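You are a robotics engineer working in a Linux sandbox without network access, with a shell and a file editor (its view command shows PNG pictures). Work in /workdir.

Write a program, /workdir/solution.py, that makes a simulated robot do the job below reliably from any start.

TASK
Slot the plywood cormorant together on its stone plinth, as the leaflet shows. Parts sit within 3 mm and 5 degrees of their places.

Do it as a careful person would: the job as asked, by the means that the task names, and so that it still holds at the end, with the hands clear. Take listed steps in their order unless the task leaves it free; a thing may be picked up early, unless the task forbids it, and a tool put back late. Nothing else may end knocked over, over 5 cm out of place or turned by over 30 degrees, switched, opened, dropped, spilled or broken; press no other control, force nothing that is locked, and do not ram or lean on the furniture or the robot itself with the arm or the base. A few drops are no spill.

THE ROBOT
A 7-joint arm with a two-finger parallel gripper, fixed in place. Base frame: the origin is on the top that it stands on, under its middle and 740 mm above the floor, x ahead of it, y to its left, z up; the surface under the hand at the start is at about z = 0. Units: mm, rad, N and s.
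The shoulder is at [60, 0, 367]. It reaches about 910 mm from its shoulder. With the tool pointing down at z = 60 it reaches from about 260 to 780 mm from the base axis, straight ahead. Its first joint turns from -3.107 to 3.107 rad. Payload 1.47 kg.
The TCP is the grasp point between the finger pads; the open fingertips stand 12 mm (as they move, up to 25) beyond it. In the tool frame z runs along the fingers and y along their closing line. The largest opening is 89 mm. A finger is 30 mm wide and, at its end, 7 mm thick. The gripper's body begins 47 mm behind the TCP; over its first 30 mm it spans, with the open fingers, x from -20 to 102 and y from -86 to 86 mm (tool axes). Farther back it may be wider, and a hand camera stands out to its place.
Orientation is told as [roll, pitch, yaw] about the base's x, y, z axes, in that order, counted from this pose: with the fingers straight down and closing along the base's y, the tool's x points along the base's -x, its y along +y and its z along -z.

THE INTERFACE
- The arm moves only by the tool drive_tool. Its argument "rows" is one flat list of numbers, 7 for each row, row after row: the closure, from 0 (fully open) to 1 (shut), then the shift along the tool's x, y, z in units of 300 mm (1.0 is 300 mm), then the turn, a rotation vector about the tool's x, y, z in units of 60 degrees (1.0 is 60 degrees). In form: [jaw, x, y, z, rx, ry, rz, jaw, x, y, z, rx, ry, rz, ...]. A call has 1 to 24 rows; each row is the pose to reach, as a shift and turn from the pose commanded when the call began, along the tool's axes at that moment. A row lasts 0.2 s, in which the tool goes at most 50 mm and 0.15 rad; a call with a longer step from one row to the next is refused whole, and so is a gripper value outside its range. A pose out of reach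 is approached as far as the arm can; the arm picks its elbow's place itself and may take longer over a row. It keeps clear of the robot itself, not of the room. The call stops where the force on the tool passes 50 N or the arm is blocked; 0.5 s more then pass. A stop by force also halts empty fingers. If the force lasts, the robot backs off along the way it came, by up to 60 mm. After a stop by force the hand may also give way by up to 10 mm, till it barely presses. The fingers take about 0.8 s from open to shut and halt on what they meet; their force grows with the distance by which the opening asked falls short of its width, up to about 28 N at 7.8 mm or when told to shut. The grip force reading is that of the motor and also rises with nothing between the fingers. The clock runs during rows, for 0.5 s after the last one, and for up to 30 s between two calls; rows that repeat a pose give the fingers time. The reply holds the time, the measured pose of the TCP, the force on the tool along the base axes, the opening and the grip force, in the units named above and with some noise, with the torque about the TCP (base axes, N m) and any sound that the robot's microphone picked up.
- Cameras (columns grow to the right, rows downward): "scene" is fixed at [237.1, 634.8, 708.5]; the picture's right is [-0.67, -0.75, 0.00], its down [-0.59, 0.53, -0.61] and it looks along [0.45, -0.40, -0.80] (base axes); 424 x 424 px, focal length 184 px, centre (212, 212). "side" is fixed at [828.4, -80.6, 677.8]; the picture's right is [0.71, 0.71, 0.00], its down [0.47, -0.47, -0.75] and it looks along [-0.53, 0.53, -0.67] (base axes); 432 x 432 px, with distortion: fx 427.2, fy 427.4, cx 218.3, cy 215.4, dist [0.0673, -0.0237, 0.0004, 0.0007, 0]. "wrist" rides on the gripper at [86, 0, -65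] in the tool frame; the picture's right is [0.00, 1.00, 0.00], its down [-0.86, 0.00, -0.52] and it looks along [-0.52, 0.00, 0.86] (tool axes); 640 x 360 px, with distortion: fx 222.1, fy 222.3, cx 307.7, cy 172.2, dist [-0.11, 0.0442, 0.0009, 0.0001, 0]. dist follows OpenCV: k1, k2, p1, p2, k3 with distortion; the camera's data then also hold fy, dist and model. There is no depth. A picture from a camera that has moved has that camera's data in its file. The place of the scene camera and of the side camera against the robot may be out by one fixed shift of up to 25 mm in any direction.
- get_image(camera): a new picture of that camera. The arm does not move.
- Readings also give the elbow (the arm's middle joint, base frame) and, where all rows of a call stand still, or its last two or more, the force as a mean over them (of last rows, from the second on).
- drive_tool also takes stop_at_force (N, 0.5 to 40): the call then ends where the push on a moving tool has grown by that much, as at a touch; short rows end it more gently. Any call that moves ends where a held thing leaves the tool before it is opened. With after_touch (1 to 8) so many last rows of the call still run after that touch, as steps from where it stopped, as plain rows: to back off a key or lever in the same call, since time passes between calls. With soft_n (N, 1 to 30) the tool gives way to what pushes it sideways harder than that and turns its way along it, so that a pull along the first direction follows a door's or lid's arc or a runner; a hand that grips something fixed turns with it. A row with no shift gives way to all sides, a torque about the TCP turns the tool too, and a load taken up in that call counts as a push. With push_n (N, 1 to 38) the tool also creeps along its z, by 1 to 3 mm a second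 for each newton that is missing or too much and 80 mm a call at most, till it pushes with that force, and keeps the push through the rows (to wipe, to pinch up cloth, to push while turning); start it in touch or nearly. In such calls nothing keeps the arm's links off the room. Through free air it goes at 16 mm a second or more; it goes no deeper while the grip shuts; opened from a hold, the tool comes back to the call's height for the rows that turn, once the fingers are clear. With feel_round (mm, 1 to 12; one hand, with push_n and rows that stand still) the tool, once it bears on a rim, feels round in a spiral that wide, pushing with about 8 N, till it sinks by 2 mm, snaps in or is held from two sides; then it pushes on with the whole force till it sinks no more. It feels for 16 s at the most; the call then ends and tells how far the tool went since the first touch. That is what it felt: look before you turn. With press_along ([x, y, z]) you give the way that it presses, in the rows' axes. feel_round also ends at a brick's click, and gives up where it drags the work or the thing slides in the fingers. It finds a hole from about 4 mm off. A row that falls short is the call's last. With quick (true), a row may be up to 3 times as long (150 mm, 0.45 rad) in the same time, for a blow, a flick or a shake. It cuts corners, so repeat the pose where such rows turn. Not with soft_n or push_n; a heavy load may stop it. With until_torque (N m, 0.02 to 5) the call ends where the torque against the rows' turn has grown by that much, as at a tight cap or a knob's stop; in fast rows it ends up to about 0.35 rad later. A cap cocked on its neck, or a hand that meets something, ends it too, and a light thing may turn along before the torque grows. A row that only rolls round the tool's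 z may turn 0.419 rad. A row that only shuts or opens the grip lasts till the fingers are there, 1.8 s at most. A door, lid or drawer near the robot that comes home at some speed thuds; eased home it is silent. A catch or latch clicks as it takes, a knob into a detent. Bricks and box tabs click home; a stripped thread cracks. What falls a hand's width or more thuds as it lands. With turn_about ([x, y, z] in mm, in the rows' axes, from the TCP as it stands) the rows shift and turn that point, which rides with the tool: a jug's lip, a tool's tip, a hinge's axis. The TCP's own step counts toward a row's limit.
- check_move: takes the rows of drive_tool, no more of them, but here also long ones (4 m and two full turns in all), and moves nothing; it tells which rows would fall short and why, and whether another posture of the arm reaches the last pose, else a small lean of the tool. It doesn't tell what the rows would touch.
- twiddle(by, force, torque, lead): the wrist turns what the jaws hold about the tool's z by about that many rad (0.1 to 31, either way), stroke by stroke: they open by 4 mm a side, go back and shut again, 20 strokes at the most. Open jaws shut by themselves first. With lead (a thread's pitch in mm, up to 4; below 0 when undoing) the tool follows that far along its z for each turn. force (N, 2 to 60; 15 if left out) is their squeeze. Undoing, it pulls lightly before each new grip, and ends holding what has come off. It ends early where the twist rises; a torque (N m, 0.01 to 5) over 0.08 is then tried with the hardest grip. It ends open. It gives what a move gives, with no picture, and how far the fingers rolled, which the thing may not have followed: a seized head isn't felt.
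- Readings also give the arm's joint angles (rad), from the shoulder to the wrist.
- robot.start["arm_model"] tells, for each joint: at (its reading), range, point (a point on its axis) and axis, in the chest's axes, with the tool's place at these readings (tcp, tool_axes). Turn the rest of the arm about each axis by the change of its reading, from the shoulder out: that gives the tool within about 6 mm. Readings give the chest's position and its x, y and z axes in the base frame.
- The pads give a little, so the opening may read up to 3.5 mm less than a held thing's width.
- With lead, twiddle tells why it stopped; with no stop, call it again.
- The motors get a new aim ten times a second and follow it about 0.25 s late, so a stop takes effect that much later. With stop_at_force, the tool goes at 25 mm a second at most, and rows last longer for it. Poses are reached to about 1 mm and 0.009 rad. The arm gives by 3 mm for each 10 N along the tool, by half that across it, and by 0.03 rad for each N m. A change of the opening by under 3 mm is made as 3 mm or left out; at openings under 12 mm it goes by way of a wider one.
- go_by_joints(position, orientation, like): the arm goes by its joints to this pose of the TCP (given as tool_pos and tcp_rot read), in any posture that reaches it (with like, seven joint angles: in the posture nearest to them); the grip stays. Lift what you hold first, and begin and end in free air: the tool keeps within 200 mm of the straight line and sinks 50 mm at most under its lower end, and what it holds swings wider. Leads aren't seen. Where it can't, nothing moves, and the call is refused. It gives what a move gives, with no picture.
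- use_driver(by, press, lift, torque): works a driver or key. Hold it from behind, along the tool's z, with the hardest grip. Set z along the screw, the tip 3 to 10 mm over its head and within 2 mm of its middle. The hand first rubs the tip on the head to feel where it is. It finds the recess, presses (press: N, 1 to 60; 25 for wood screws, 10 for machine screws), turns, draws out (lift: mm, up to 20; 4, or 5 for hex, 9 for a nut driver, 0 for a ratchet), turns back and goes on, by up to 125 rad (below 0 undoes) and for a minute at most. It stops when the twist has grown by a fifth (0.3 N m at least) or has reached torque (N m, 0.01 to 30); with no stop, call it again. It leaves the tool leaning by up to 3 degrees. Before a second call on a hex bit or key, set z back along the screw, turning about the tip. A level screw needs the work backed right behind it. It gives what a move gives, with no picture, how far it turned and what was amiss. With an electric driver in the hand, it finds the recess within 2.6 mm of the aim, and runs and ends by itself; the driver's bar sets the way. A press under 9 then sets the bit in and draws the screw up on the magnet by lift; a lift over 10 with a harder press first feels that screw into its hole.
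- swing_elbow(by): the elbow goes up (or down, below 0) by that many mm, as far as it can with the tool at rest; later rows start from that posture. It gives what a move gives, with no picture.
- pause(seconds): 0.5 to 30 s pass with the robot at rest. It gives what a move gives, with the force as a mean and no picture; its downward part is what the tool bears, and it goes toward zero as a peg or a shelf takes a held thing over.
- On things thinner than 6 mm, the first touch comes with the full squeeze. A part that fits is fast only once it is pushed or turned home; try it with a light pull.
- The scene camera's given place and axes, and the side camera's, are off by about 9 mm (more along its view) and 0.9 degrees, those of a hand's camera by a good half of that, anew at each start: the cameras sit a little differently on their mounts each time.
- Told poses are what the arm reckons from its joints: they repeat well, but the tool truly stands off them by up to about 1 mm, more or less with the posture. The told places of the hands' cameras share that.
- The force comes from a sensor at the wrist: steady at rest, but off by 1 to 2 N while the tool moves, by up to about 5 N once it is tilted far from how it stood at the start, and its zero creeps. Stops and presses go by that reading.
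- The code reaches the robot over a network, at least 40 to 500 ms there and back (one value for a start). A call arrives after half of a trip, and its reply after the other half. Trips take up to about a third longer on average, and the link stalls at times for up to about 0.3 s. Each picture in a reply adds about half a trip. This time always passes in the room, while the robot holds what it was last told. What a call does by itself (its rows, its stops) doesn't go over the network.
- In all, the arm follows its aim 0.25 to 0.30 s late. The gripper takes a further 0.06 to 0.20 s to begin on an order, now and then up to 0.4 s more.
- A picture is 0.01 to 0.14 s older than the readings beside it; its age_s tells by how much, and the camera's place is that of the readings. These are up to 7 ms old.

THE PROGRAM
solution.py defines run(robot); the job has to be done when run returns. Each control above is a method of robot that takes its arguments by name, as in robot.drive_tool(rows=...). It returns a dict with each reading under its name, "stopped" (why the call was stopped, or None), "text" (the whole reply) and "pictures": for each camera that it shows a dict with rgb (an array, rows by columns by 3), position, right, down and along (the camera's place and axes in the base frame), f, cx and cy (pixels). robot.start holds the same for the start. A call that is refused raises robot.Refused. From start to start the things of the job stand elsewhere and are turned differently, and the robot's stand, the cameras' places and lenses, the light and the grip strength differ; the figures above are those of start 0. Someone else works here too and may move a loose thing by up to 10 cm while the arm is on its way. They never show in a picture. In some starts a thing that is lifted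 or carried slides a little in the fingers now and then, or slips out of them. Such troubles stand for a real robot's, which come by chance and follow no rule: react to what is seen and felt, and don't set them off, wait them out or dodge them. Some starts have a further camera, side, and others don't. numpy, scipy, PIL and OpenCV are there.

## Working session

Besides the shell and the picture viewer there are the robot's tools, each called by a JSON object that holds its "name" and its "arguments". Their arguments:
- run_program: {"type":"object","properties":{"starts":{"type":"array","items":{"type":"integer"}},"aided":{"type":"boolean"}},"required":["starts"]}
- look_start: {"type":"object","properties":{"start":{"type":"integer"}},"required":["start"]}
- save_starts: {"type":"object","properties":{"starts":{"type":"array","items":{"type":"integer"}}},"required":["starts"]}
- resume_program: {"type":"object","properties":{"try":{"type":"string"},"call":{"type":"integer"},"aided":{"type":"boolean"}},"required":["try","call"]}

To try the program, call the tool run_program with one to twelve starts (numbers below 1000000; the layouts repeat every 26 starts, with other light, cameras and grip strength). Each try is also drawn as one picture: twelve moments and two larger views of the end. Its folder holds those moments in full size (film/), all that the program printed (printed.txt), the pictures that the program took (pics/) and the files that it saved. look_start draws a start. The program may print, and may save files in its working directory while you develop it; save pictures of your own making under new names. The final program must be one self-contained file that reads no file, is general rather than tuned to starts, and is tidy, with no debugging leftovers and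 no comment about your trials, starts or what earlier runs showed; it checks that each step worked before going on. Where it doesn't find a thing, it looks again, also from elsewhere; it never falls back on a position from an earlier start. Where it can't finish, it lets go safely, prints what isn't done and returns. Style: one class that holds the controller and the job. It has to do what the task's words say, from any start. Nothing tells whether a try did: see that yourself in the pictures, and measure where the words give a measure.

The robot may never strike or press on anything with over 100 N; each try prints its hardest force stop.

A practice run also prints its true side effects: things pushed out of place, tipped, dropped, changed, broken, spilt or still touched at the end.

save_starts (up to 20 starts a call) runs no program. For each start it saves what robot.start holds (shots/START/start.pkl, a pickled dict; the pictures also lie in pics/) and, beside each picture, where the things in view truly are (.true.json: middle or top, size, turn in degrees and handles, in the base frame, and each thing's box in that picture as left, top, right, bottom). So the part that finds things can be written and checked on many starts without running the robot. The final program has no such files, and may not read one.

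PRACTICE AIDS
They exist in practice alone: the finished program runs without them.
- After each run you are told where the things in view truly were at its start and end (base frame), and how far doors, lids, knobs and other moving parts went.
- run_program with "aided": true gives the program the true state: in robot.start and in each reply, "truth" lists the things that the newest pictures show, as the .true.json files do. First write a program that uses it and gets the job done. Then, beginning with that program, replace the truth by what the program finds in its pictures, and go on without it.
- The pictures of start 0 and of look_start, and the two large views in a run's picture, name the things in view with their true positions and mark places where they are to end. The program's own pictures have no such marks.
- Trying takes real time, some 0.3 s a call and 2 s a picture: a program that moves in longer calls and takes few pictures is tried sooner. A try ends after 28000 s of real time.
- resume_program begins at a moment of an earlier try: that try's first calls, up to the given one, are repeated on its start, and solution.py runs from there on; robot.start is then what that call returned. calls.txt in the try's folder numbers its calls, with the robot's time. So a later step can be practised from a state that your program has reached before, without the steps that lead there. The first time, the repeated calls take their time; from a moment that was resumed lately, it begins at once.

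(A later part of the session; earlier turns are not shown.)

```bash
cd /workdir; ls; wc -l src/*.py; cat dev/build.py; cat dev/ed.py
```

```text
data
dev
pics
runs
shots
solution.py
src
start0
tmp
   89 src/a_geometry.py
  142 src/b2_solids.py
   22 src/b3_paint.py
   93 src/b4_grips.py
   84 src/b_shapes.py
  199 src/c_motion.py
  263 src/d_vision.py
  566 src/e_job.py
 1458 total
"""python dev/build.py [harness]  -> solution.py"""
import sys,glob
src=''.join(open(f).read() for f in sorted(glob.glob('/workdir/src/*.py'),key=lambda f:f.replace('b_shapes','b1')))
for h in sys.argv[1:]: src+='\n\n'+open(f'/workdir/dev/{h}.py').read()
open('/workdir/solution.py','w').write(src); compile(src,'solution.py','exec'); print(src.count('\n'),'lines')
V='/workdir/src/d_vision.py'; J='/workdir/src/e_job.py'; M='/workdir/src/c_motion.py'; B='/workdir/src/b_shapes.py'; G='/workdir/src/b4_grips.py'; S='/workdir/src/b2_solids.py'; A='/workdir/src/a_geometry.py'; H='/workdir/dev/h.py'
def sub(f,a,b):
    s=open(f).read(); assert s.count(a)==1,(f,a,s.count(a)); open(f,'w').write(s.replace(a,b))
def between(f,a,b,new):
    s=open(f).read(); i=s.index(a); j=s.index(b,i); open(f,'w').write(s[:i]+new+s[j:])
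```

```bash
cd /workdir; cat src/a_geometry.py src/b_shapes.py src/b2_solids.py src/b3_paint.py
```

```text
"""Slots the plywood cormorant together on its stone plinth.

Lengths are in mm. Poses are 4 x 4 matrices in the base frame. A flat part has
x along its face, y through its thickness and z up from its lower edge.
"""
import itertools
from collections import Counter
from operator import itemgetter
from types import SimpleNamespace

import cv2
import numpy as np
from scipy.ndimage import gaussian_filter, gaussian_filter1d, label
from scipy.optimize import least_squares
from scipy.spatial import cKDTree
from scipy.spatial.transform import Rotation

X, Y, Z = np.eye(3)
inv, norm, rating = np.linalg.inv, np.linalg.norm, itemgetter(0)


def frame(rotation=np.eye(3), origin=(0, 0, 0)):
    pose = np.eye(4)
    pose[:3, :3], pose[:3, 3] = rotation, origin
    return pose


def shift(offset):
    return frame(origin=offset)


def spin(vector):
    return frame(cv2.Rodrigues(np.array(vector, float))[0])


def turn(axis, degrees):
    return spin(axis * np.radians(degrees))


def nudge(change):
    """A small move, given in mm along and degrees about x, y and z."""
    return shift(change[:3]) @ spin(np.radians(change[3:6]))


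def rotation_vector(pose):
    return Rotation.from_matrix(pose[:3, :3]).as_rotvec()


def apply(pose, points):
    return np.asarray(points, float) @ pose[:3, :3].T + pose[:3, 3]


def heading(pose):
    return np.degrees(np.arctan2(pose[1, 0], pose[0, 0]))


def lying(pose):
    return abs(pose[2, 1]) > 0.65


def tilt(pose):
    """The angle in degrees between a pose's z and straight up."""
    return np.degrees(np.arccos(np.clip(pose[..., 2, 2], -1, 1)))


def cant(pose):
    """The angle in degrees between a pose's x and the level."""
    return np.degrees(np.arcsin(min(1, abs(pose[2, 0]))))


def difference(first, second):
    """The distance in mm and the angle in degrees between two poses."""
    return norm(first[:3, 3] - second[:3, 3]), np.degrees(norm(rotation_vector(inv(first) @ second)))


def unit(vectors):
    return vectors / (norm(vectors, axis=-1, keepdims=True) + 1e-9)


def soften(misses):
    """Shrinks large misses so that outliers barely count in a least-squares fit."""
    return np.sign(misses) * np.sqrt(np.log1p(misses ** 2))


def wrap(angle):
    return (angle + np.pi) % (2 * np.pi) - np.pi


DOWN = turn(Y, 180)


def slot(x, first_mouth, last_mouth, root):
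    return [(x + 3.25, first_mouth), (x + 3.25, root), (x - 3.25, root), (x - 3.25, last_mouth)]


def mirrored(half):
    return half + [(-x, z) for x, z in half[::-1] if x > 0.1]


def rib(width, height, notched=False):
    """An ellipse with a flat foot and a slot up to its middle; some have two notches for the wings."""
    radius = height / (1 + np.sqrt(0.75))
    middle, last = height - radius, np.arccos(42.5 / width) if notched else np.pi / 2
    half = [(3.25, middle), (3.25, 1.5), (4.5, 0)]
    half += [(width / 2 * np.cos(t), middle + radius * np.sin(t)) for t in np.linspace(-np.pi / 3, last, 14)]
    if notched:
        half += [(21.25, middle + 8), (14.75, middle + 8), (14.75, height - 6.5), (12.5, height - 2.5),
                 (6, height - 0.6), (0, height)]
    return mirrored(half)


# The kit, in the leaflet's order of assembly. Outlines run counterclockwise.
RIB_SLOTS = dict(white=46, yellow=19, orange=-8, red=-35, brown=-62, tail=-92)
WING = ([(-30, 0)] + [corner for x in (-17, 10, 37) for corner in slot(x, 0, 0, 14)[::-1]]
        + [(50, 0), (52, 21), (47, 46), (33, 65), (10, 79), (-24, 90), (-52, 92), (-39, 81.5), (-52, 76.5),
           (-37, 66.5), (-48, 60.5), (-33, 51.5), (-43, 43.5), (-29, 36.5), (-34, 28), (-30, 22)])
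OUTLINES = dict(
    wave=([(-75, 0), (75, 0)]
          + [(crest + x, z) for crest in (50, 0, -50)
             for x, z in ((25, 24), (16, 25), (8, 29), (0, 36), (-8, 29), (-16, 25))] + [(-75, 24)]),
    body=([(-30, 0), (30, 0), (30, 23.5), (14, 33), (14, 51), (32, 52.8), (45, 55.2), (58, 59.7), (70, 66.2),
           (79, 74), (85, 83), (87, 92), (86.5, 104), (83.5, 117), (79.5, 129), (78.5, 138), (82, 144.5),
           (92, 146.5), (110, 148.5), (124, 148.5), (130, 147), (131.5, 150), (127, 155), (113, 160), (96, 165),
           (84, 166.3), (74, 163.5), (66, 156), (60.5, 145), (60, 133), (62, 121), (64, 110), (63, 102.5), (57, 99)]
          + slot(46, 98.5, 100.5, 78) + slot(19, 103.5, 104, 78) + slot(-8, 104.5, 104.3, 78)
          + slot(-35, 102.3, 101, 78) + slot(-62, 96, 94.5, 78) + slot(-92, 90, 89, 78)
          + [(-106, 86.5), (-116, 83), (-122, 77.5), (-119, 72.5), (-108, 69), (-85, 65.3), (-60, 60.3),
             (-38, 54.5), (-14, 51), (-14, 33), (-30, 23.5)]),
    white=rib(46, 43),
    yellow=rib(60, 52, notched=True),
    orange=rib(66, 56, notched=True),
    red=rib(60, 50, notched=True),
    brown=rib(42, 37),
    tail=mirrored([(3.25, 16), (3.25, 0), (13, 0), (16, 17), (27, 38.5), (22, 48), (15.5, 52), (9, 47.5), (0, 49)]),
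    wing1=WING,
    wing2=WING,
)
PARTS = list(OUTLINES)
OUTLINES.update(plinth=[(-100, 0), (100, 0), (100, 30), (-100, 30)])
BOARD, RAIL_HEIGHT = (370, 150, 12), 11
RAIL_ENDS = {**dict.fromkeys(PARTS, (-36, 36)), 'wave': (-80, 80), 'wing1': (-34, 70), 'wing2': (-34, 70)}


def joint(base, seat, entry, play, push, leeway, holds=()):
    """How a part goes into a slot.

    seat is its pose on the base, entry the height over that at which they first meet, play the height from
    which it slides home by itself, push the force (N) that it may take, leeway how far it may be off along and
    across its face, and holds the fingertips' places (x, z).
    """
    return SimpleNamespace(base=base, seat=seat, entry=entry, play=play, push=push, leeway=np.array(leeway),
                           holds=holds)


def rib_seat(name, height):
    return shift((RIB_SLOTS[name], 0, height)) @ turn(Z, -90)


JOINTS = dict(
    wave=joint('plinth', shift((0, -35.5, 20)), 10, 2.3, 9, (0.9, 0.6), [(0, 20), (50, 18)]),
    body=joint('plinth', shift((0, 6.5, 12)), 18, 11, 10, (0.9, 0.6), [(5, 78)]),
    white=joint('body', rib_seat('white', 58.5), 43, 16, 4, (1, 1.6), [(22, 13.5)]),
    yellow=joint('body', rib_seat('yellow', 54), 51, 20.5, 5, (1, 1.6), [(0, 37)]),
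    orange=joint('body', rib_seat('orange', 52), 53, 21, 5, (1, 1.6), [(0, 41)]),
    red=joint('body', rib_seat('red', 55), 48, 19.5, 5, (1, 1.6), [(0, 35)]),
    brown=joint('body', rib_seat('brown', 61.5), 35, 14, 4, (1, 1.6), [(0, 25)]),
    tail=joint('body', rib_seat('tail', 62), 29, 9, 4, (0.9, 1), [(0, 33)]),
    wing1=joint('orange', inv(rib_seat('orange', 52)) @ shift((-18, 18, 72)), 33, 9, 5, (0.9, 0.7), [(-8, 54)]),
    wing2=joint('orange', inv(rib_seat('orange', 52)) @ shift((-18, -18, 72)), 33, 9, 5, (0.9, 0.7), [(-8, 54)]),
)
INTO_RACK = joint('board', None, RAIL_HEIGHT, 6, 3, (5, 0.5))
ONTO_FOOT = joint('board', None, 0, 0, 3, ())
ONTO_FACE = joint('board', None, 20, 30, 4, ())


def solid(outline, thickness):
    """A flat shape's box, a map of the depth inside its outline, and points on its faces and edges.

    Each edge point comes with the edge's direction and the normals of the two faces that meet there.
    """
    corners = np.insert(np.array(outline, float), 1, 0, axis=1)
    sides = np.roll(corners, -1, axis=0) - corners
    normals = unit(np.cross(Y, sides))
    half = Y * thickness / 2
    edges = []
    for corner, side, normal, before in zip(corners, sides, normals, np.roll(normals, 1, axis=0)):
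        for part, sign in itertools.product(midpoints(norm(side) / 3), (1, -1)):
            edges.append((corner + part * side + sign * half, unit(side), normal, sign * Y))
        if before @ side < 0:
            edges += [(corner + (2 * part - 1) * half, Y, normal, before) for part in midpoints(thickness / 3)]
    box = np.array([corners.min(0) - half, corners.max(0) + half])
    origin = np.floor(box[0, ::2]) - 10
    mask = np.zeros((box[1, ::2] - origin + 10).astype(int)[::-1], np.uint8)
    cv2.fillPoly(mask, [np.round((corners[:, ::2] - origin) * 16).astype(np.int32)], 1, shift=4)
    inner = np.insert(np.argwhere(mask[::5, ::5])[:, ::-1] * 5 + origin, 1, 0, axis=1)
    edges = np.array(edges)
    cloud = np.vstack([edges[:, 0], inner - half, inner + half])
    rim = edges[edges[:, 3, 1] > 0.9]
    return SimpleNamespace(box=box, origin=origin, depth=-signed_distance(mask), inner=inner, edges=edges, cloud=cloud,
                           rim=rim[:, 0] - half, normals=rim[:, 2], centre=inner.mean(0))


def signed_distance(mask):
    outside, inside = (np.minimum(cv2.distanceTransform(layer, cv2.DIST_L2, 3), 999) for layer in (1 - mask, mask))
    return outside - inside + mask - 0.5


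def midpoints(count):
    count = max(1, round(count))
    return (np.arange(count) + 0.5) / count


def plan_grid(pose, half_length, half_width, step):
    """A rectangular grid of points in a pose's x-y plane."""
    x, y = np.meshgrid(np.arange(-half_length, half_length + 1, step), np.arange(-half_width, half_width + 1, step))
    return apply(pose, np.stack([x, y, 0 * x], -1))


def match_plan(plan, grid, pattern, radius, yaws):
    """Finds a pattern in a plan view over a square grid. Gives the correlation and the pattern's pose.

    pattern(x, y) tells where it is bright and where it counts; radius is its size in cells of the grid.
    """
    step, best = norm(grid[0, 1] - grid[0, 0]), (-1, None)
    for yaw in yaws:
        x, y, _ = np.moveaxis(plan_grid(turn(Z, -yaw), radius * step, radius * step, step), -1, 0)
        bright, counts = (np.float32(layer) for layer in pattern(x, y))
        scores = cv2.matchTemplate(np.float32(plan), cv2.GaussianBlur(bright, (0, 0), 1), cv2.TM_CCOEFF_NORMED,
                                   mask=counts)
        scores = np.where(abs(scores) < 1, scores, 0)
        row, column = np.unravel_index(scores.argmax(), scores.shape)
        if scores[row, column] > best[0]:
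            best = scores[row, column], shift(grid[row + radius, column + radius]) @ turn(Z, yaw)
    return best


def lookup(image, places):
    """Interpolates an image at an array of (column, row) places with at least two axes before the last."""
    places = places.astype(np.float32)
    flat = places.reshape(-1, places.shape[-2], 2)
    values = cv2.remap(image, flat, None, cv2.INTER_LINEAR, borderMode=cv2.BORDER_REPLICATE)
    return values.reshape(places.shape[:-1] + image.shape[2:])


def box_crossing(box, start, rays):
    """Where rays enter and leave a box, as fractions of their lengths."""
    hits = (box[:, None] - start) / np.where(abs(rays) < 1e-6, 1e-6, rays)
    return np.maximum(hits.min(0).max(1), 0), np.minimum(hits.max(0).min(1), 1)


SOLIDS = {name: solid(outline, 102 if name == 'plinth' else 6) for name, outline in OUTLINES.items()}


def fingertip(opening):
    """How far the fingertips stand beyond the TCP."""
    return np.sqrt(55 ** 2 - (opening / 2 - 9) ** 2) - 30


def hand_boxes(opening):
    """Boxes around the fingers and the palm, in tool axes."""
    tip, half = fingertip(opening), opening / 2
    finger = np.array([[(-15, half, tip - 22), (15, half + 7, tip)],
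                       [(-15, half, tip - 48), (15, half + 12, tip - 22)],
                       [(-16, half, tip - 70), (16, half + 20, tip - 42)],
                       [(-12, half, tip - 100), (12, half + 42, tip - 52)]])
    return np.vstack([finger, np.sort(finger * (1, -1, 1), axis=1), [[(-20, -45, -77), (20, 45, -47)]]])


WRIST_BOXES = np.array([[(-38, -55, -260), (38, 55, -77)], [(-62, -22, -140), (-35, 22, -88)],
                        [(68, -22, -105), (118, 22, -55)], [(35, -10, -150), (90, 10, -85)],
                        [(-80, -80, -310), (80, 80, -200)]])
HAND_BALLS = np.array([(0, 0, -60, 25), (0, 55, -55, 18), (0, -55, -55, 18), (0, 0, -130, 48), (93, 0, -80, 28),
                       (0, 0, -250, 85)])
SHOULDER = np.array([60, 0, 367])
CORNERS = np.array(list(itertools.product((True, False), repeat=3)))
CAMERA = np.array([86, 0, -65])
STROKE = 89


def box_gap(boxes, points, most):
    """The least distance from points to boxes, up to the most; below 0 where a point is inside."""
    for box in boxes:
        near = points
        for axis in (2, 0, 1):
            near = near[(near[:, axis] > box[0, axis] - most) & (near[:, axis] < box[1, axis] + most)]
        if len(near):
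            beyond = np.maximum(box[0] - near, near - box[1])
            most = min(most, (norm(np.maximum(beyond, 0), axis=1) + np.minimum(beyond.max(1), 0)).min())
    return most


def path(start, end, step):
    """Poses at even steps along a straight line."""
    offset, twist = end[:3, 3] - start[:3, 3], rotation_vector(inv(start) @ end)
    count = int(np.ceil(max(norm(offset) / step, norm(twist) / 0.1, 1)))
    return [shift(part * offset) @ start @ spin(part * twist) for part in np.arange(1, count + 1) / count]


def gates(pose, rise):
    """Poses that much higher than one: straight up, nearer, farther, and with the arm raised at the shoulder."""
    for outward in (0, -0.12, -0.24, 0.15, 0.3):
        yield shift((*pose[:2, 3] * outward, rise)) @ pose
    arm = pose[:3, 3] - SHOULDER
    yield shift(SHOULDER) @ spin(np.cross(arm, Z) * rise / (arm[:2] @ arm[:2])) @ shift(-SHOULDER) @ pose


def viewpoint(target, distance, yaw, pitch=0, roll=0, slant=0.3):
    """The tool's pose from which its camera sees a point at that slant from the fingers' direction."""
    attitude = turn(Z, yaw) @ turn(X, 180) @ turn(Y, pitch) @ turn(X, roll)
    return shift(target) @ attitude @ shift(-distance * unit(Z - slant * X) - CAMERA)


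def leaned_out(pose, target, degrees):
    """A pose swung about a point so that the wrist comes nearer to the robot."""
    return shift(target) @ turn(unit(np.cross(target, Z)), degrees) @ shift(-target) @ pose

# Ranges of hue (degrees), saturation and value under white light; a paint may have several.
ANY_HUE = (-100, 400)
TEAL = [((162, 202), (0.33, 2), (0.05, 2))]
PAINTS = dict(
    wave=[((208, 260), (0.3, 2), (0.08, 2))],
    body=[(ANY_HUE, (-1, 0.36), (-1, 0.33)), ((-100, 25), (-1, 0.25), (-1, 0.48))],
    white=[(ANY_HUE, (-1, 0.13), (0.45, 2)), ((0, 38), (-1, 0.22), (0.38, 2)), ((0, 34), (-1, 0.29), (0.33, 2))],
    yellow=[((37, 75), (0.6, 2), (0.25, 2)), ((47, 75), (0.45, 2), (0.7, 2))],
    orange=[((18, 32), (0.72, 2), (0.36, 2)), ((26, 41), (0.62, 2), (0.7, 2))],
    red=[((-20, 15), (0.5, 2), (0.12, 2))],
    brown=[((14, 28), (0.5, 0.82), (0.1, 0.75))],
    tail=[((85, 157), (0.22, 2), (0.1, 2))],
    wing1=TEAL,
    wing2=TEAL,
    plinth=[(ANY_HUE, (-1, 0.2), (0.35, 2))],
    board=[((24, 38), (0.3, 0.6), (0.25, 2))],
)


def alike(name, other):
    return PAINTS.get(name) is PAINTS[other] or (name, other) == ('white', 'plinth')
```

```bash
cd /workdir; cat src/b4_grips.py src/c_motion.py
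```

```text
def flips(name):
    """The turns that leave a part looking the same."""
    return [turn(Z, 0), turn(Z, 180)] if name in RIB_SLOTS or name == 'wave' else [turn(Z, 0)]


def stances(name):
    """Poses in which a part rests on its rim over the origin: upright, or rolled along its face.

    A long foot is set down with a corner first.
    """
    rolls = dict(wave=(0, 90, -90), body=(3,), tail=(0, 70, -70), wing1=(5, 101, -74), wing2=(5, 101, -74))
    for roll in rolls.get(name, (0, 30, -30, 60, -60)):
        pose = turn(Y, roll) @ shift(-SOLIDS[name].centre)
        yield shift(-apply(pose, SOLIDS[name].rim)[:, 2].min() * Z) @ pose


def slant_cost(tools):
    """A cost for the tool's slant from straight down; infinite where the hand would lie nearly level."""
    slants = 180 - tilt(tools)
    return np.where(slants < 65, 0.15 * np.maximum(slants - 35, 0), np.inf)


def dipped(joint, height):
    """Whether a foot that stops at this height is partly in the plinth's slot."""
    return joint.base == 'plinth' and height < joint.entry - 4


def likeliest_offset(stops, joint):
    """Where to try next for a slot, given the heights and offsets at which a part has stopped short.

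    Of two slots that cross, one has been met where the part first sank halfway, so the other lies on a cross about
    there. A foot that has dipped into the plinth is likely off along its slot.
    """
    halfway = [aim for height, aim in stops if height < min(joint.entry - 10, min(map(rating, stops)) + 3)]
    if halfway and joint.base in PARTS:
        cross = [1.5 * count * step * axis for step, axis in zip(joint.leeway, (X, Y)) for count in (1, -1, 2, -2, 3, -3)]
        return halfway[0] + sorted(cross, key=norm)[len(halfway) - 1]
    offsets = plan_grid(np.eye(4), 5, 5, 0.2)
    belief = (1 + ((offsets / (3, 2.2, 1)) ** 2).sum(2)) ** -3
    for height, aim in stops:
        along, across = np.moveaxis(np.exp(-((offsets - aim)[..., :2] / joint.leeway / 1.1) ** 4), 2, 0)
        belief *= (1.01 - along * across) * (0.1 + across if dipped(joint, height) else 1)
    return offsets.reshape(-1, 3)[gaussian_filter(belief, 3 * joint.leeway[::-1], mode='constant').argmax()]


# A grip is a cost, the tool's pose in the part's frame, and the opening before and after it.

def kinship(grip, other):
    """From 0 to 1, how likely a grip is to fail where another has."""
    distance, angle = difference(grip @ shift(20 * Z), other @ shift(20 * Z))
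    return (distance < 12) * (0.5 * (abs(grip[:3, 1] @ other[:3, 1]) > 0.95) + 0.5 * (angle < 12))


def top_grips(name):
    """Grips on the faces that leave the part's slots and foot free."""
    best = 16 if name == 'white' else 0
    for rank, (x, z) in enumerate(JOINTS[name].holds):
        for flip, side, lean in itertools.product(flips(name)[:1 + bool(x)], (0, 180), range(-56, 57, 8)):
            tips = flip @ shift((x, 0, z + 15 * abs(np.sin(np.radians(lean))))) @ turn(Y, lean) @ turn(Z, side)
            yield 10 * rank + 0.2 * abs(lean - best), tips @ DOWN @ shift(-fingertip(6) * Z), 16


def face_grips(name):
    """Grips on the faces from all round the rim."""
    shape = SOLIDS[name]
    for point, side, lean in itertools.product(shape.rim[::4], (0, 180), (0, -25, 25)):
        x, _, z = point - shape.centre
        tips = shift(point) @ turn(Y, np.degrees(np.arctan2(x, z)) + lean) @ turn(Z, side) @ shift(-15 * Z)
        if lookup(shape.depth, apply(tips, [[5 * Z]])[..., ::2] - shape.origin) > 4:
            yield 4 + 0.1 * abs(lean) + 0.05 * np.hypot(x, z), tips @ DOWN @ shift(-fingertip(6) * Z), 20


def edge_grips(name):
    """Grips on opposite points of the rim. Where the tool is tilted, the fingertips' corners hold the part."""
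    shape = SOLIDS[name]
    normals = unit(gaussian_filter1d(shape.normals, 1, axis=0, mode='wrap'))
    chords = shape.rim[:, None] - shape.rim
    widths, squareness = norm(chords, axis=2), (unit(chords) * normals[:, None]).sum(2)
    slopes = np.degrees(np.arccos(np.clip(np.minimum(squareness, squareness.T), -1, 1)))
    taken = set()
    for one, other in sorted(np.argwhere((slopes < 24) & (widths > 15) & (widths < 82)), key=lambda at: slopes[*at]):
        middle, across = (shape.rim[one] + shape.rim[other]) / 2, unit(chords[one, other])
        cell = (*np.round(middle / 5), *np.round(across * 3))
        if cell not in taken:
            taken.add(cell)
            cost = 0.2 * slopes[one, other] + 0.05 * norm(np.cross(shape.centre - middle, across))
            for up, lean in itertools.product((Y, -Y), (0, -25, 25, -32, 32, -50, 50, -56, 56, -62, 62)):
                lead = -4 / np.tan(np.radians(2 * lean)) if lean else 0
                tips = frame(np.array([np.cross(up, across), across, -up]).T, middle - 4 * up) @ shift(lead * X)
                grip = tips @ turn(Y, lean) @ shift((15 * np.sign(lean), 0, -fingertip(widths[one, other])))
                yield cost, grip, min(widths[one, other] + 12, STROKE)


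class Cormorant:
    """Controls the arm and builds the cormorant. A step that fails raises RuntimeError and is tried anew."""

    def __init__(self, robot):
        self.robot, self.now = robot, robot.start
        self.arm = {key: np.array(value, float) for key, value in self.now['arm_model'].items()}
        self.chest = frame(np.array(self.now['chest axes']).T, self.now['chest position'])
        self.opening = STROKE
        self.held = self.grip = None
        self.mount, self.white = np.zeros(6), np.ones(3, np.float32)
        self.ground, self.headroom = BOARD[2], 180
        self.board, self.walls, self.doubt = None, [], False
        self.poses, self.racks, self.built = {}, {}, []
        self.handled, self.decoys, self.misses = set(), [], []
        self.random = np.random.default_rng(0)

    # ---- the arm ----

    def tool(self):
        return frame(Rotation.from_euler('xyz', self.now['tcp_rot']).as_matrix(), self.now['tool_pos']) @ DOWN

    def forward(self, joints):
        """The tool's pose at these joint angles, with each joint's axis and a point on it."""
        pose, axes, points = self.chest, [], []
        for axis, point, angle in zip(self.arm['axis'], self.arm['point'], joints - self.arm['at']):
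            axes.append(pose[:3, :3] @ axis)
            points.append(apply(pose, point))
            pose = pose @ shift(point) @ spin(axis * angle) @ shift(-point)
        return pose @ frame(self.arm['tool_axes'].T, self.arm['tcp']), np.array(axes), np.array(points)

    def solve(self, goal, joints=None):
        """Joint angles for a pose, or None: those nearest to the given ones, or else with the elbow straight up."""
        fresh = joints is None
        if fresh:
            azimuth = np.arctan2(goal[1, 3], goal[0, 3] - 60)
            joints = (azimuth, 0.5, 0, 1.8, 0, 0.84, wrap(azimuth - np.radians(heading(goal))))
        joints, (low, high) = np.array(joints, float), self.arm['range'].T
        for _ in range(20):
            pose, axes, points = self.forward(joints)
            error = np.r_[goal[:3, 3] - pose[:3, 3], 300 * rotation_vector(goal @ inv(pose))]
            if norm(error) < 1:
                joints[6] = wrap(joints[6]) if fresh else joints[6]
                behind = fresh and abs(joints[0]) > 1.95
                return joints if np.all((joints > low + 0.1) & (joints < high - 0.1)) and not behind else None
            jacobian = np.vstack([np.cross(axes, pose[:3, 3] - points).T, 300 * axes.T])
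            jacobian[:, 2] *= not fresh
            step = jacobian.T @ np.linalg.solve(jacobian @ jacobian.T + 100 * np.eye(6), error)
            joints += step * min(1, 0.6 / abs(step).max())
        return None

    def posture(self, pose, like=None):
        """Joint angles for a pose, or None. Near its own stand the robot is asked whether it has the room."""
        joints = self.solve(pose, like)
        near = norm(apply(pose, HAND_BALLS[:, :3])[:, :2], axis=1).min() < 300
        if joints is not None and near and 'no clear posture' in self.robot.check_move(rows=self.rows([pose]))['text']:
            return None
        return joints

    def rows(self, poses):
        return np.ravel([(1 - self.opening / STROKE, *change[:3, 3] / 300, *rotation_vector(change) * 3 / np.pi)
                         for change in inv(self.tool()) @ np.array(poses)]).tolist()

    def take(self, reply):
        """Keeps a reply's readings, and track of the held part."""
        self.now = reply
        if self.held:
            self.poses[self.held] = self.tool() @ inv(self.grip)
            if reply['width'] < 3 or 'left the tool' in (reply['stopped'] or ''):
                name, self.held, self.doubt = self.held, None, True
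                del self.poses[name]
                raise RuntimeError(f'the {name} part slipped out of the fingers')

    def drive(self, goal, step, via=(), **options):
        """Moves the tool in straight lines, by that many mm a row. Tells whether it got there."""
        corners = [self.tool(), *via, goal]
        poses = [pose for start, end in zip(corners, corners[1:]) for pose in path(start, end, step)]
        for first in range(0, len(poses), 23):
            batch = poses[first:first + 23]
            self.take(self.robot.drive_tool(rows=self.rows(batch + batch[-1:]), **options))
            if self.now['stopped'] or difference(self.tool(), batch[-1])[0] > 4:
                return False
        return True

    def rise(self, height):
        self.drive(shift(max(0, height - self.tool()[2, 3]) * Z) @ self.tool(), 30)

    def expect_no_touch(self):
        if self.now['stopped']:
            self.doubt = True
            raise RuntimeError(f'the arm stopped short ({self.now["stopped"]})')

    def move(self, goal, step=30, via=(), **options):
        """Moves through free air, by the joints where a single line fails. Tells whether it got there."""
        if max(difference(self.tool(), goal)) < 1 or self.drive(goal, step, via, **options):
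            return True
        self.expect_no_touch()
        joints = None if via else self.solve(goal, self.now['joint angles'])
        return joints is not None and self.swing(goal, joints)

    def settle(self, goal):
        """Moves to a pose and corrects until the readings agree with it, or something is touched."""
        for _ in range(3):
            distance, angle = difference(self.tool(), goal)
            if (distance > 0.5 or angle > 0.3) and not self.drive(goal, 15, stop_at_force=6):
                return

    def swing(self, goal, joints):
        """Goes through free air by the joints. Tells whether the arm found a way."""
        angles = Rotation.from_matrix((goal @ DOWN)[:3, :3]).as_euler('xyz')
        try:
            self.take(self.robot.go_by_joints(position=goal[:3, 3].tolist(), orientation=angles.tolist(),
                                              like=joints.tolist()))
        except self.robot.Refused:
            return False
        self.expect_no_touch()
        return True

    def set_fingers(self, opening):
        self.opening = opening
        change = [1 - opening / STROKE] + [0] * 6
        self.take(self.robot.drive_tool(rows=change * 2))

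    # ---- keeping clear ----

    def obstacles(self, without=None):
        """Points on all that is known to stand about: parts, plinth, rails, the board's edge and the leaflet."""
        clouds = [apply(pose, SOLIDS[name].cloud) for name, pose in self.poses.items() if name != without]
        if 'plinth' in self.poses:
            clouds.append(plan_grid(self.poses['plinth'] @ shift(30 * Z), 100, 50, 5))
        for name, rack in self.racks.items():
            first, last = RAIL_ENDS[name]
            clouds += [plan_grid(rack @ shift(((first + last) / 2, 0, z)), (last - first) / 2, 12, 4)
                       for z in (RAIL_HEIGHT / 2, RAIL_HEIGHT)]
        if self.board is not None:
            top = plan_grid(self.board, *BOARD[:2], 5)
            clouds += [top[[0, -1]], top[:, [0, -1]]]
        clouds += [plan_grid(wall @ turn(X, 79) @ shift(140 * Y), 400, 140, 20) for wall in self.walls]
        return np.vstack([np.empty((0, 3))] + [cloud.reshape(-1, 3) for cloud in clouds])

    def floor(self, points):
        """The height of the board or the table under points."""
        if self.board is None:
            return self.ground
        return self.ground - BOARD[2] * (abs(apply(inv(self.board), points)[..., :2]) > BOARD[:2]).any(-1)

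    def clearance(self, tool, opening, obstacles, most, loaded=False, headroom=0):
        """The room around the hand at a pose, and around what it holds if loaded, up to the most."""
        solids = [(tool, hand_boxes(opening)), (tool, WRIST_BOXES)]
        if loaded:
            solids.append((tool @ inv(self.grip), SOLIDS[self.held].box[None]))
        for pose, boxes in solids:
            corners = apply(pose, np.where(CORNERS, boxes[:, :1], boxes[:, 1:]))
            most = min(most, (corners[..., 2] - self.floor(corners)).min() - headroom)
            if most > 0:
                points, low, high = apply(inv(pose), obstacles), boxes.min((0, 1)) - most, boxes.max((0, 1)) + most
                most = box_gap(boxes, points[(points[:, 1] > low[1]) & (points[:, 1] < high[1])], most)
        return most

    def route(self, goal, opening):
        """The lowest clear way to a pose, or None: up to one gate, by the joints to another, and down."""
        start, obstacles = self.tool(), self.obstacles(self.held)

        def clear(poses, opening, room=18, headroom=self.headroom):
            return all(self.clearance(pose, opening, obstacles, room + 1, bool(self.held), headroom) > room
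                       for pose in poses)

        def gate(end, height, opening, like=None):
            for aside, pose in enumerate(gates(end, max(0, height - end[2, 3]))):
                if clear([pose], opening) and (not aside or clear(path(end, pose, 15)[1:], opening, 5, 0)):
                    joints = self.posture(pose, like)
                    if joints is not None:
                        return pose, joints
            return None, None

        for height in np.arange(min(start[2, 3], goal[2, 3]), 460, 20):
            first, begin = gate(start, height, self.now['width'], self.now['joint angles'])
            last, end = gate(goal, height, opening)
            if first is not None and last is not None:
                count = int(abs(end - begin).max() / 0.04) + 2
                between = [self.forward(joints)[0] for joints in np.linspace(begin, end, count)]
                if clear(between, opening):
                    return first, between, last, end
        return None

    def travel(self, goal, opening):
        """Takes the hand to a pose, to arrive that far open, if there is a way. Tells whether there was."""
        route = self.posture(goal) is not None and self.route(goal, self.now['width'] if self.held else opening)
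        if not route:
            return False
        first, between, last, joints = route
        if self.held:
            return self.move(goal, 22, via=[first, *between[5:-3:5], last])
        if not self.move(first):
            return False
        if opening != self.opening:
            self.set_fingers(opening)
        return (self.swing(last, joints) or self.move(last, via=between[5:-3:5])) and self.move(goal)
```

```bash
cd /workdir; cat src/d_vision.py
```

```text
    # ---- pictures ----

    def look(self):
        """Takes a picture with the hand's camera."""
        picture = self.robot.get_image(camera='wrist')['pictures']['wrist']
        axes = Rotation.from_matrix(np.array([picture['right'], picture['down'], picture['along']]).T)
        lens = np.array([[picture['f'], 0, picture['cx']], [0, picture.get('fy', picture['f']), picture['cy']],
                         [0, 0, 1]])
        view = SimpleNamespace(rgb=picture['rgb'].astype(np.float32) / 255, lens=lens, paints={},
                               told=frame(axes.as_matrix(), picture['position']),
                               dist=np.array(picture.get('dist', np.zeros(5)), float))
        height, width = view.rgb.shape[:2]
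        pixels = np.mgrid[1.5:height:4, 1.5:width:4][::-1].transpose(1, 2, 0)
        rays = np.insert(cv2.undistortPoints(pixels.reshape(-1, 1, 2), lens, view.dist)[:, 0], 2, 1, axis=1)
        eye = inv(self.tool()) @ self.camera(view)
        clear = np.ones(len(rays), bool)
        for box in hand_boxes(self.now['width']):
            enter, leave = box_crossing(box + [[-2], [2]], eye[:3, 3], 300 * rays @ eye[:3, :3].T)
            clear &= enter >= leave
        view.clear = cv2.resize(clear.reshape(pixels.shape[:2]).astype(np.float32), (width, height))
        view.clear[:3] = view.clear[-3:] = view.clear[:, :3] = view.clear[:, -3:] = 0
        return view

    def camera(self, view):
        return view.told @ nudge(self.mount)

    def project(self, points, view):
        camera = self.camera(view)
        local = (points - camera[:3, 3]) @ camera[:3, :3]
        x, y = np.moveaxis(np.clip(local[..., :2] / np.maximum(local[..., 2:], 1), -3, 3), -1, 0)
        k1, k2, p1, p2, k3 = view.dist
        r = x * x + y * y
        gain = 1 + r * (k1 + r * (k2 + r * k3)) + 2 * (p1 * y + p2 * x)
        return np.stack([x * gain + p2 * r, y * gain + p1 * r], -1) * view.lens.diagonal()[:2] + view.lens[:2, 2]

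    def paint(self, name, view):
        """How well each pixel matches a thing's colour, from 0 to 1."""
        if name not in view.paints:
            hsv = cv2.cvtColor(cv2.GaussianBlur(view.rgb, (0, 0), 0.6) / self.white, cv2.COLOR_RGB2HSV)
            hsv[..., 0] = (hsv[..., 0] + 40) % 360 - 40
            match = 0
            for ranges in PAINTS[name]:
                low, high = np.array(ranges, np.float32).T
                margin = np.minimum(hsv - low, high - hsv) / np.float32([4, 0.08, 0.08])
                match = np.maximum(match, np.clip(margin.min(2) + 0.5, 0, 1))
            view.paints[name] = match
        return view.paints[name]

    def covered(self, name, points, view, poses):
        """Which points lie behind a known thing, or in front of one that has the same colour as the named."""
        covered = np.zeros(len(points), bool)
        for other, pose in poses.items():
            shape, eye = SOLIDS[other], apply(inv(pose), self.camera(view)[:3, 3])
            rays = (apply(inv(pose), points) - eye) * (3 if alike(name, other) else 0.99)
            enter, leave = box_crossing(shape.box, eye, rays)
            near = enter < leave
            if near.any():
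                stops = eye + rays[near, None] * np.linspace(enter[near], leave[near], 10).T[..., None]
                covered[near] |= (lookup(shape.depth, stops[..., ::2] - shape.origin) > 0).any(1)
        return covered

    # ---- measuring a pose from a thing's silhouette ----

    def silhouette(self, name, poses, view):
        """The visible silhouette: its points on the thing, their pixels and the outward directions there.

        A lying part's rim is in shade, so the outline of its upper face stands in.
        """
        pose, edges = poses[name], SOLIDS[name].edges
        sights = apply(inv(pose), self.camera(view)[:3, 3]) - edges[:, 0]
        facing = np.einsum('nij,nj->ni', edges[:, 2:], sights) > 0
        outward = unit(np.cross(sights, edges[:, 1])) * norm(sights, axis=1)[:, None] / view.lens[0, 0]
        outward *= np.sign((outward * (edges[:, 2] + edges[:, 3] * (not lying(pose)))).sum(1))[:, None]
        points, ahead, beside = (apply(pose, edges[:, 0] + step) for step in (0, edges[:, 1], 2.5 * outward))
        pixels = self.project(points, view)
        normals = unit(self.project(ahead, view) - pixels)[:, ::-1] * (1, -1)
        normals *= np.sign(((self.project(beside, view) - pixels) * normals).sum(1))[:, None]
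        if lying(pose):
            seen = facing[:, 1] & (edges[:, 3, 1] * pose[2, 1] > 0.1)
            poses = {other: poses[other] for other in poses if other != name}
        else:
            seen = (facing[:, 0] != facing[:, 1]) & (points[:, 2] > self.ground + RAIL_HEIGHT + 1)
        seen &= lookup(view.clear, pixels[:, None])[:, 0] > 0.9
        seen[seen] = ~self.covered(name, beside[seen], view, poses)
        return edges[seen, 0], pixels[seen], normals[seen]

    def edges(self, name, poses, view, reach):
        """Seeks the silhouette's edge up to reach pixels from where it is expected.

        Gives the points for which it was found, where, the outward directions, and how many were sought.
        """
        points, pixels, normals = self.silhouette(name, poses, view)
        if not len(points):
            return points, pixels, normals, 0
        steps = np.arange(-reach - 4, reach + 4.1, 0.25)
        lines = pixels[:, None] + steps[:, None] * normals[:, None]
        along = normals[:, None, ::-1] * (1, -1)
        match, colour = (sum(lookup(image, lines + side * along) for side in (-1, 0, 1)) / 3
                         for image in (self.paint(name, view), view.rgb))
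        if lying(poses[name]):
            match *= colour.max(2) / ((match * colour.max(2)).max(1, keepdims=True) + 0.02)
        rows = np.arange(len(points))
        drop = -12 * gaussian_filter1d(match, 5, axis=1, order=1)
        rough = (drop * np.exp(-0.3 * (steps / reach) ** 2))[:, 16:-16].argmax(1) + 16
        contrast = colour[rows, rough - 7] - colour[rows, rough + 7]
        slope = -gaussian_filter1d(np.einsum('nsc,nc->ns', colour, contrast), 3, axis=1, order=1)
        fine = np.where(abs(np.arange(len(steps)) - rough[:, None]) <= 6, slope, -1).argmax(1)
        before, peak, after = (slope[rows, fine + k] for k in (-1, 0, 1))
        offset = steps[fine] + 0.125 * np.clip((after - before) / (2 * peak - before - after + 1e-9), -1, 1)
        found = (drop[rows, rough] > 0.4) & (abs(fine - rough) < 6)
        return points[found], (pixels + offset[:, None] * normals)[found], normals[found], len(points)

    def fit(self, names, views, spread, reaches=(5, 2, 1.5), pivot=None, mount=0):
        """Moves the named things as one until their silhouettes match the pictures.

        spread is how far they may be off, in mm and degrees along and about the axes of the pivot (or of the
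        first thing); mount is the same for the camera on the hand. Gives the new poses and the share of the
        silhouettes that was found.
        """
        start = {name: self.poses[name] for name in names}
        pivot = start[names[0]] if pivot is None else pivot
        scale = np.r_[spread, np.zeros(6) + mount]
        free, change = scale > 0, np.r_[np.zeros(6), self.mount]

        def moved():
            return {name: pivot @ nudge(change) @ inv(pivot) @ pose for name, pose in start.items()}

        def misses(values):
            change[free] = values
            self.mount, poses = change[6:], moved()
            return np.concatenate([((self.project(apply(poses[name], points), view) - pixels) * normals).sum(1)
                                   for name, view, points, pixels, normals, _ in found])

        for reach in reaches:
            poses, tolerance = {**self.poses, **moved()}, 0.2 * reach + 0.1
            found = [(name, view, *self.edges(name, poses, view, reach)) for name in names for view in views]
            best = least_squares(lambda values: np.r_[soften(misses(values) / tolerance), values / scale[free]],
                                 change[free], x_scale=scale[free], max_nfev=15).x
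            matched = (abs(misses(best)) < 1).sum()
        return moved(), matched / max(20, sum(sought for *_, sought in found))

    def blemish(self, name, views):
        """The share of a part's face that differs in brightness from the rest, as where a slot is."""
        shape, pose, shares = SOLIDS[name], self.poses[name], [0]
        others = {other: self.poses[other] for other in self.poses if other != name}
        face = np.insert(np.argwhere(shape.depth[::2, ::2] > 2)[:, ::-1] * 2 + shape.origin, 1, 0, axis=1)
        for view in views:
            sight = unit(apply(inv(pose), self.camera(view)[:3, 3]) - shape.centre)
            points = apply(pose, face + 3 * np.sign(sight[1]) * Y)
            pixels = self.project(points, view)[:, None]
            seen = (lookup(view.clear, pixels)[:, 0] > 0.9) & ~self.covered(None, points, view, others)
            seen &= lying(pose) | (points[:, 2] > self.ground + RAIL_HEIGHT + 3)
            if abs(sight[1]) > 0.3 and seen.sum() > 30:
                values = lookup(view.rgb, pixels[seen]).max(2)
                shares.append((abs(values / (np.median(values) + 0.01) - 1) > 0.2).mean())
        return np.mean(shares)

    # ---- searching ----

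    def likeness(self, points, views, images):
        """The mean of an image of each view at these points, over the views that show them."""
        total = count = 0
        for view, image in zip(views, images):
            pixels = self.project(points, view)
            clear = lookup(view.clear, pixels)
            total, count = total + clear * lookup(image, pixels), count + clear
        return total / np.maximum(count, 2)

    def patches(self, name, view):
        """The distance in pixels to where a part's colour shows, below 0 within; known look-alikes are left out."""
        mask = cv2.medianBlur(np.uint8(self.paint(name, view) > 0.5), 3)
        for other, pose in self.poses.items():
            if other != name and alike(name, other):
                box = SOLIDS[other].box * 1.03
                layers = [np.insert(np.array(OUTLINES[other], float), 1, y, axis=1) for y in np.arange(*box[:, 1], 1.5)]
                for layer in np.int32(self.project(apply(pose, layers), view) + 0.5):
                    cv2.polylines(cv2.fillPoly(mask, [layer], 0), [layer], True, 0, 2)
        return signed_distance(mask)

    def blobs(self, name, views, patches, grid):
        """The largest clusters of points in a grid that show in patches small enough to be the part."""
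        masks, area = [], np.prod(np.ptp(SOLIDS[name].box[:, ::2], axis=0))
        for view, patch in zip(views, patches):
            labels, _ = label(patch < 1)
            largest = 3 * area * (view.lens[0, 0] / (view.told[2, 3] - 60)) ** 2
            masks.append(np.float32((labels > 0) & (np.bincount(labels.ravel())[labels] < largest)))
        votes = self.likeness(grid, views, masks)
        for wall in self.walls if self.board is not None else ():
            votes[apply(inv(wall), grid)[..., 1] > 0] = 0
        for other, place in self.decoys:
            votes[(norm(grid - place, axis=-1) < 25) & (other == name)] = 0
        labels, _ = label(votes > max(0.45, 0.8 * votes.max()))
        return [grid[labels == index + 1] for index in np.argsort(-np.bincount(labels.ravel())[1:])[:4]]

    def agreement(self, probes, centres, turns, views, patches, blur):
        """For many poses of a part, how nearly its rim runs along the patches' edges and its face lies within."""
        points = np.einsum('nij,spj->snpi', turns.as_matrix(), probes, optimize=True) + centres[:, None]
        total = count = 0
        for view, patch in zip(views, patches):
            pixels = self.project(np.float32(points), view)
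            size = norm(centres - view.told[:3, 3], axis=1)[:, None] / view.lens[0, 0]
            front, back, inner = lookup(patch, pixels) * size
            clear = lookup(view.clear, pixels[0])
            rim, face = (1 / (1 + (miss / blur) ** 2) for miss in (np.maximum(front, back), np.maximum(inner, 0)))
            total, count = total + (clear * rim * face).mean(1), count + clear.mean(1)
        return total / np.maximum(count, 2) - 0.02 * np.maximum(-3 - points[..., 2].min((0, 2)), 0)

    def search(self, name, views, area, standing):
        """Yields likely poses of a part over a grid of places, standing on the board or lying anyhow."""
        shape, patches = SOLIDS[name], [self.patches(name, view) for view in views]
        shown = np.flatnonzero(shape.rim[:, 2] > (RAIL_HEIGHT + 2 if standing else -1))
        shown = shown[np.linspace(0, len(shown) - 1, 48).astype(int)]
        rim = shape.rim[shown] - shape.centre
        probes, radius = np.array([rim + 3 * Y, rim - 3 * Y, rim - 3 * shape.normals[shown]]), norm(rim, axis=1).max()
        free = np.array((1, 1, 0, 0, 0, 1) if standing else (1,) * 6)
        heights = np.array([self.ground + shape.centre[2]]) if standing else np.arange(3, 170, 5)
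        for inside in self.blobs(name, views, patches, area * (1, 1, 0) + heights[:, None, None, None] * Z):
            count = 1000 if standing else 8000
            centres = (self.random.choice(inside, count) + self.random.choice(inside, count)) / 2
            turns = Rotation.from_quat(self.random.normal(size=(count, 4)) * np.r_[free[3:], 1])
            scores = self.agreement(probes[:, ::2], centres, turns, views, patches, radius / 8)
            for step, kept in zip(np.geomspace(radius / 6, 0.4, 16), np.geomspace(count / 20, 12, 16).astype(int)):
                parents = np.repeat(np.argsort(-scores)[:kept], 12)
                noise = self.random.normal(size=(len(parents), 6)) * free * step
                noise[::12] = 0
                centres = centres[parents] + noise[:, :3]
                turns = Rotation.from_rotvec(noise[:, 3:] * 2 / radius) * turns[parents]
                scores = self.agreement(probes, centres, turns, views, patches, 1 + step / 2)
                best = scores.reshape(-1, 12).argmax(1) + np.arange(0, len(parents), 12)
                centres, turns, scores = centres[best], turns[best], scores[best]
            best = scores.argmax()
            yield frame(turns[best].as_matrix(), centres[best]) @ shift(-shape.centre)

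    def spot_plinth(self, views, middle):
        """Seeks the plinth's pale top about a place. Gives how well it matched, and the plinth's rough pose."""
        def pattern(x, y):
            face = (abs(x) < 100) & (abs(y) < 51)
            for name, length in (('body', 60), ('wave', 150)):
                face &= (abs(x) > length / 2) | (abs(y - JOINTS[name].seat[1, 3]) > 3.5)
            return face, (abs(x) < 115) & (abs(y) < 66)

        top = plan_grid(shift((*middle[:2], self.ground + 30)), 600, 600, 3)
        plan = np.median([lookup(view.rgb[..., 2], self.project(top, view)) for view in views], axis=0)
        score, pose = match_plan(plan, top, pattern, 43, range(0, 360, 5))
        return score, shift(-30 * Z) @ pose

    def spot_board(self, views):
        """Gives the pose of the middle of the board's top."""
        def pattern(x, y):
            beyond = np.maximum(abs(x) - BOARD[0], abs(y) - BOARD[1])
            return beyond < 0, abs(beyond) < 30

        top = plan_grid(shift(self.poses['plinth'][:3, 3]), 640, 640, 5)
        plan = self.likeness(top, views, [self.paint('board', view) for view in views]) ** 2
        return match_plan(plan, top, pattern, 88, range(180))[1]

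    def balance_white(self, view):
        """Takes the colour of the light from the plinth's top."""
        top = plan_grid(self.poses['plinth'] @ shift(30 * Z), 80, 40, 8)
        colours = lookup(view.rgb, self.project(top, view)).reshape(-1, 3)
        self.white = np.median(colours / (colours[:, 1:2] + 1e-3), axis=0)
        view.paints.clear()
```

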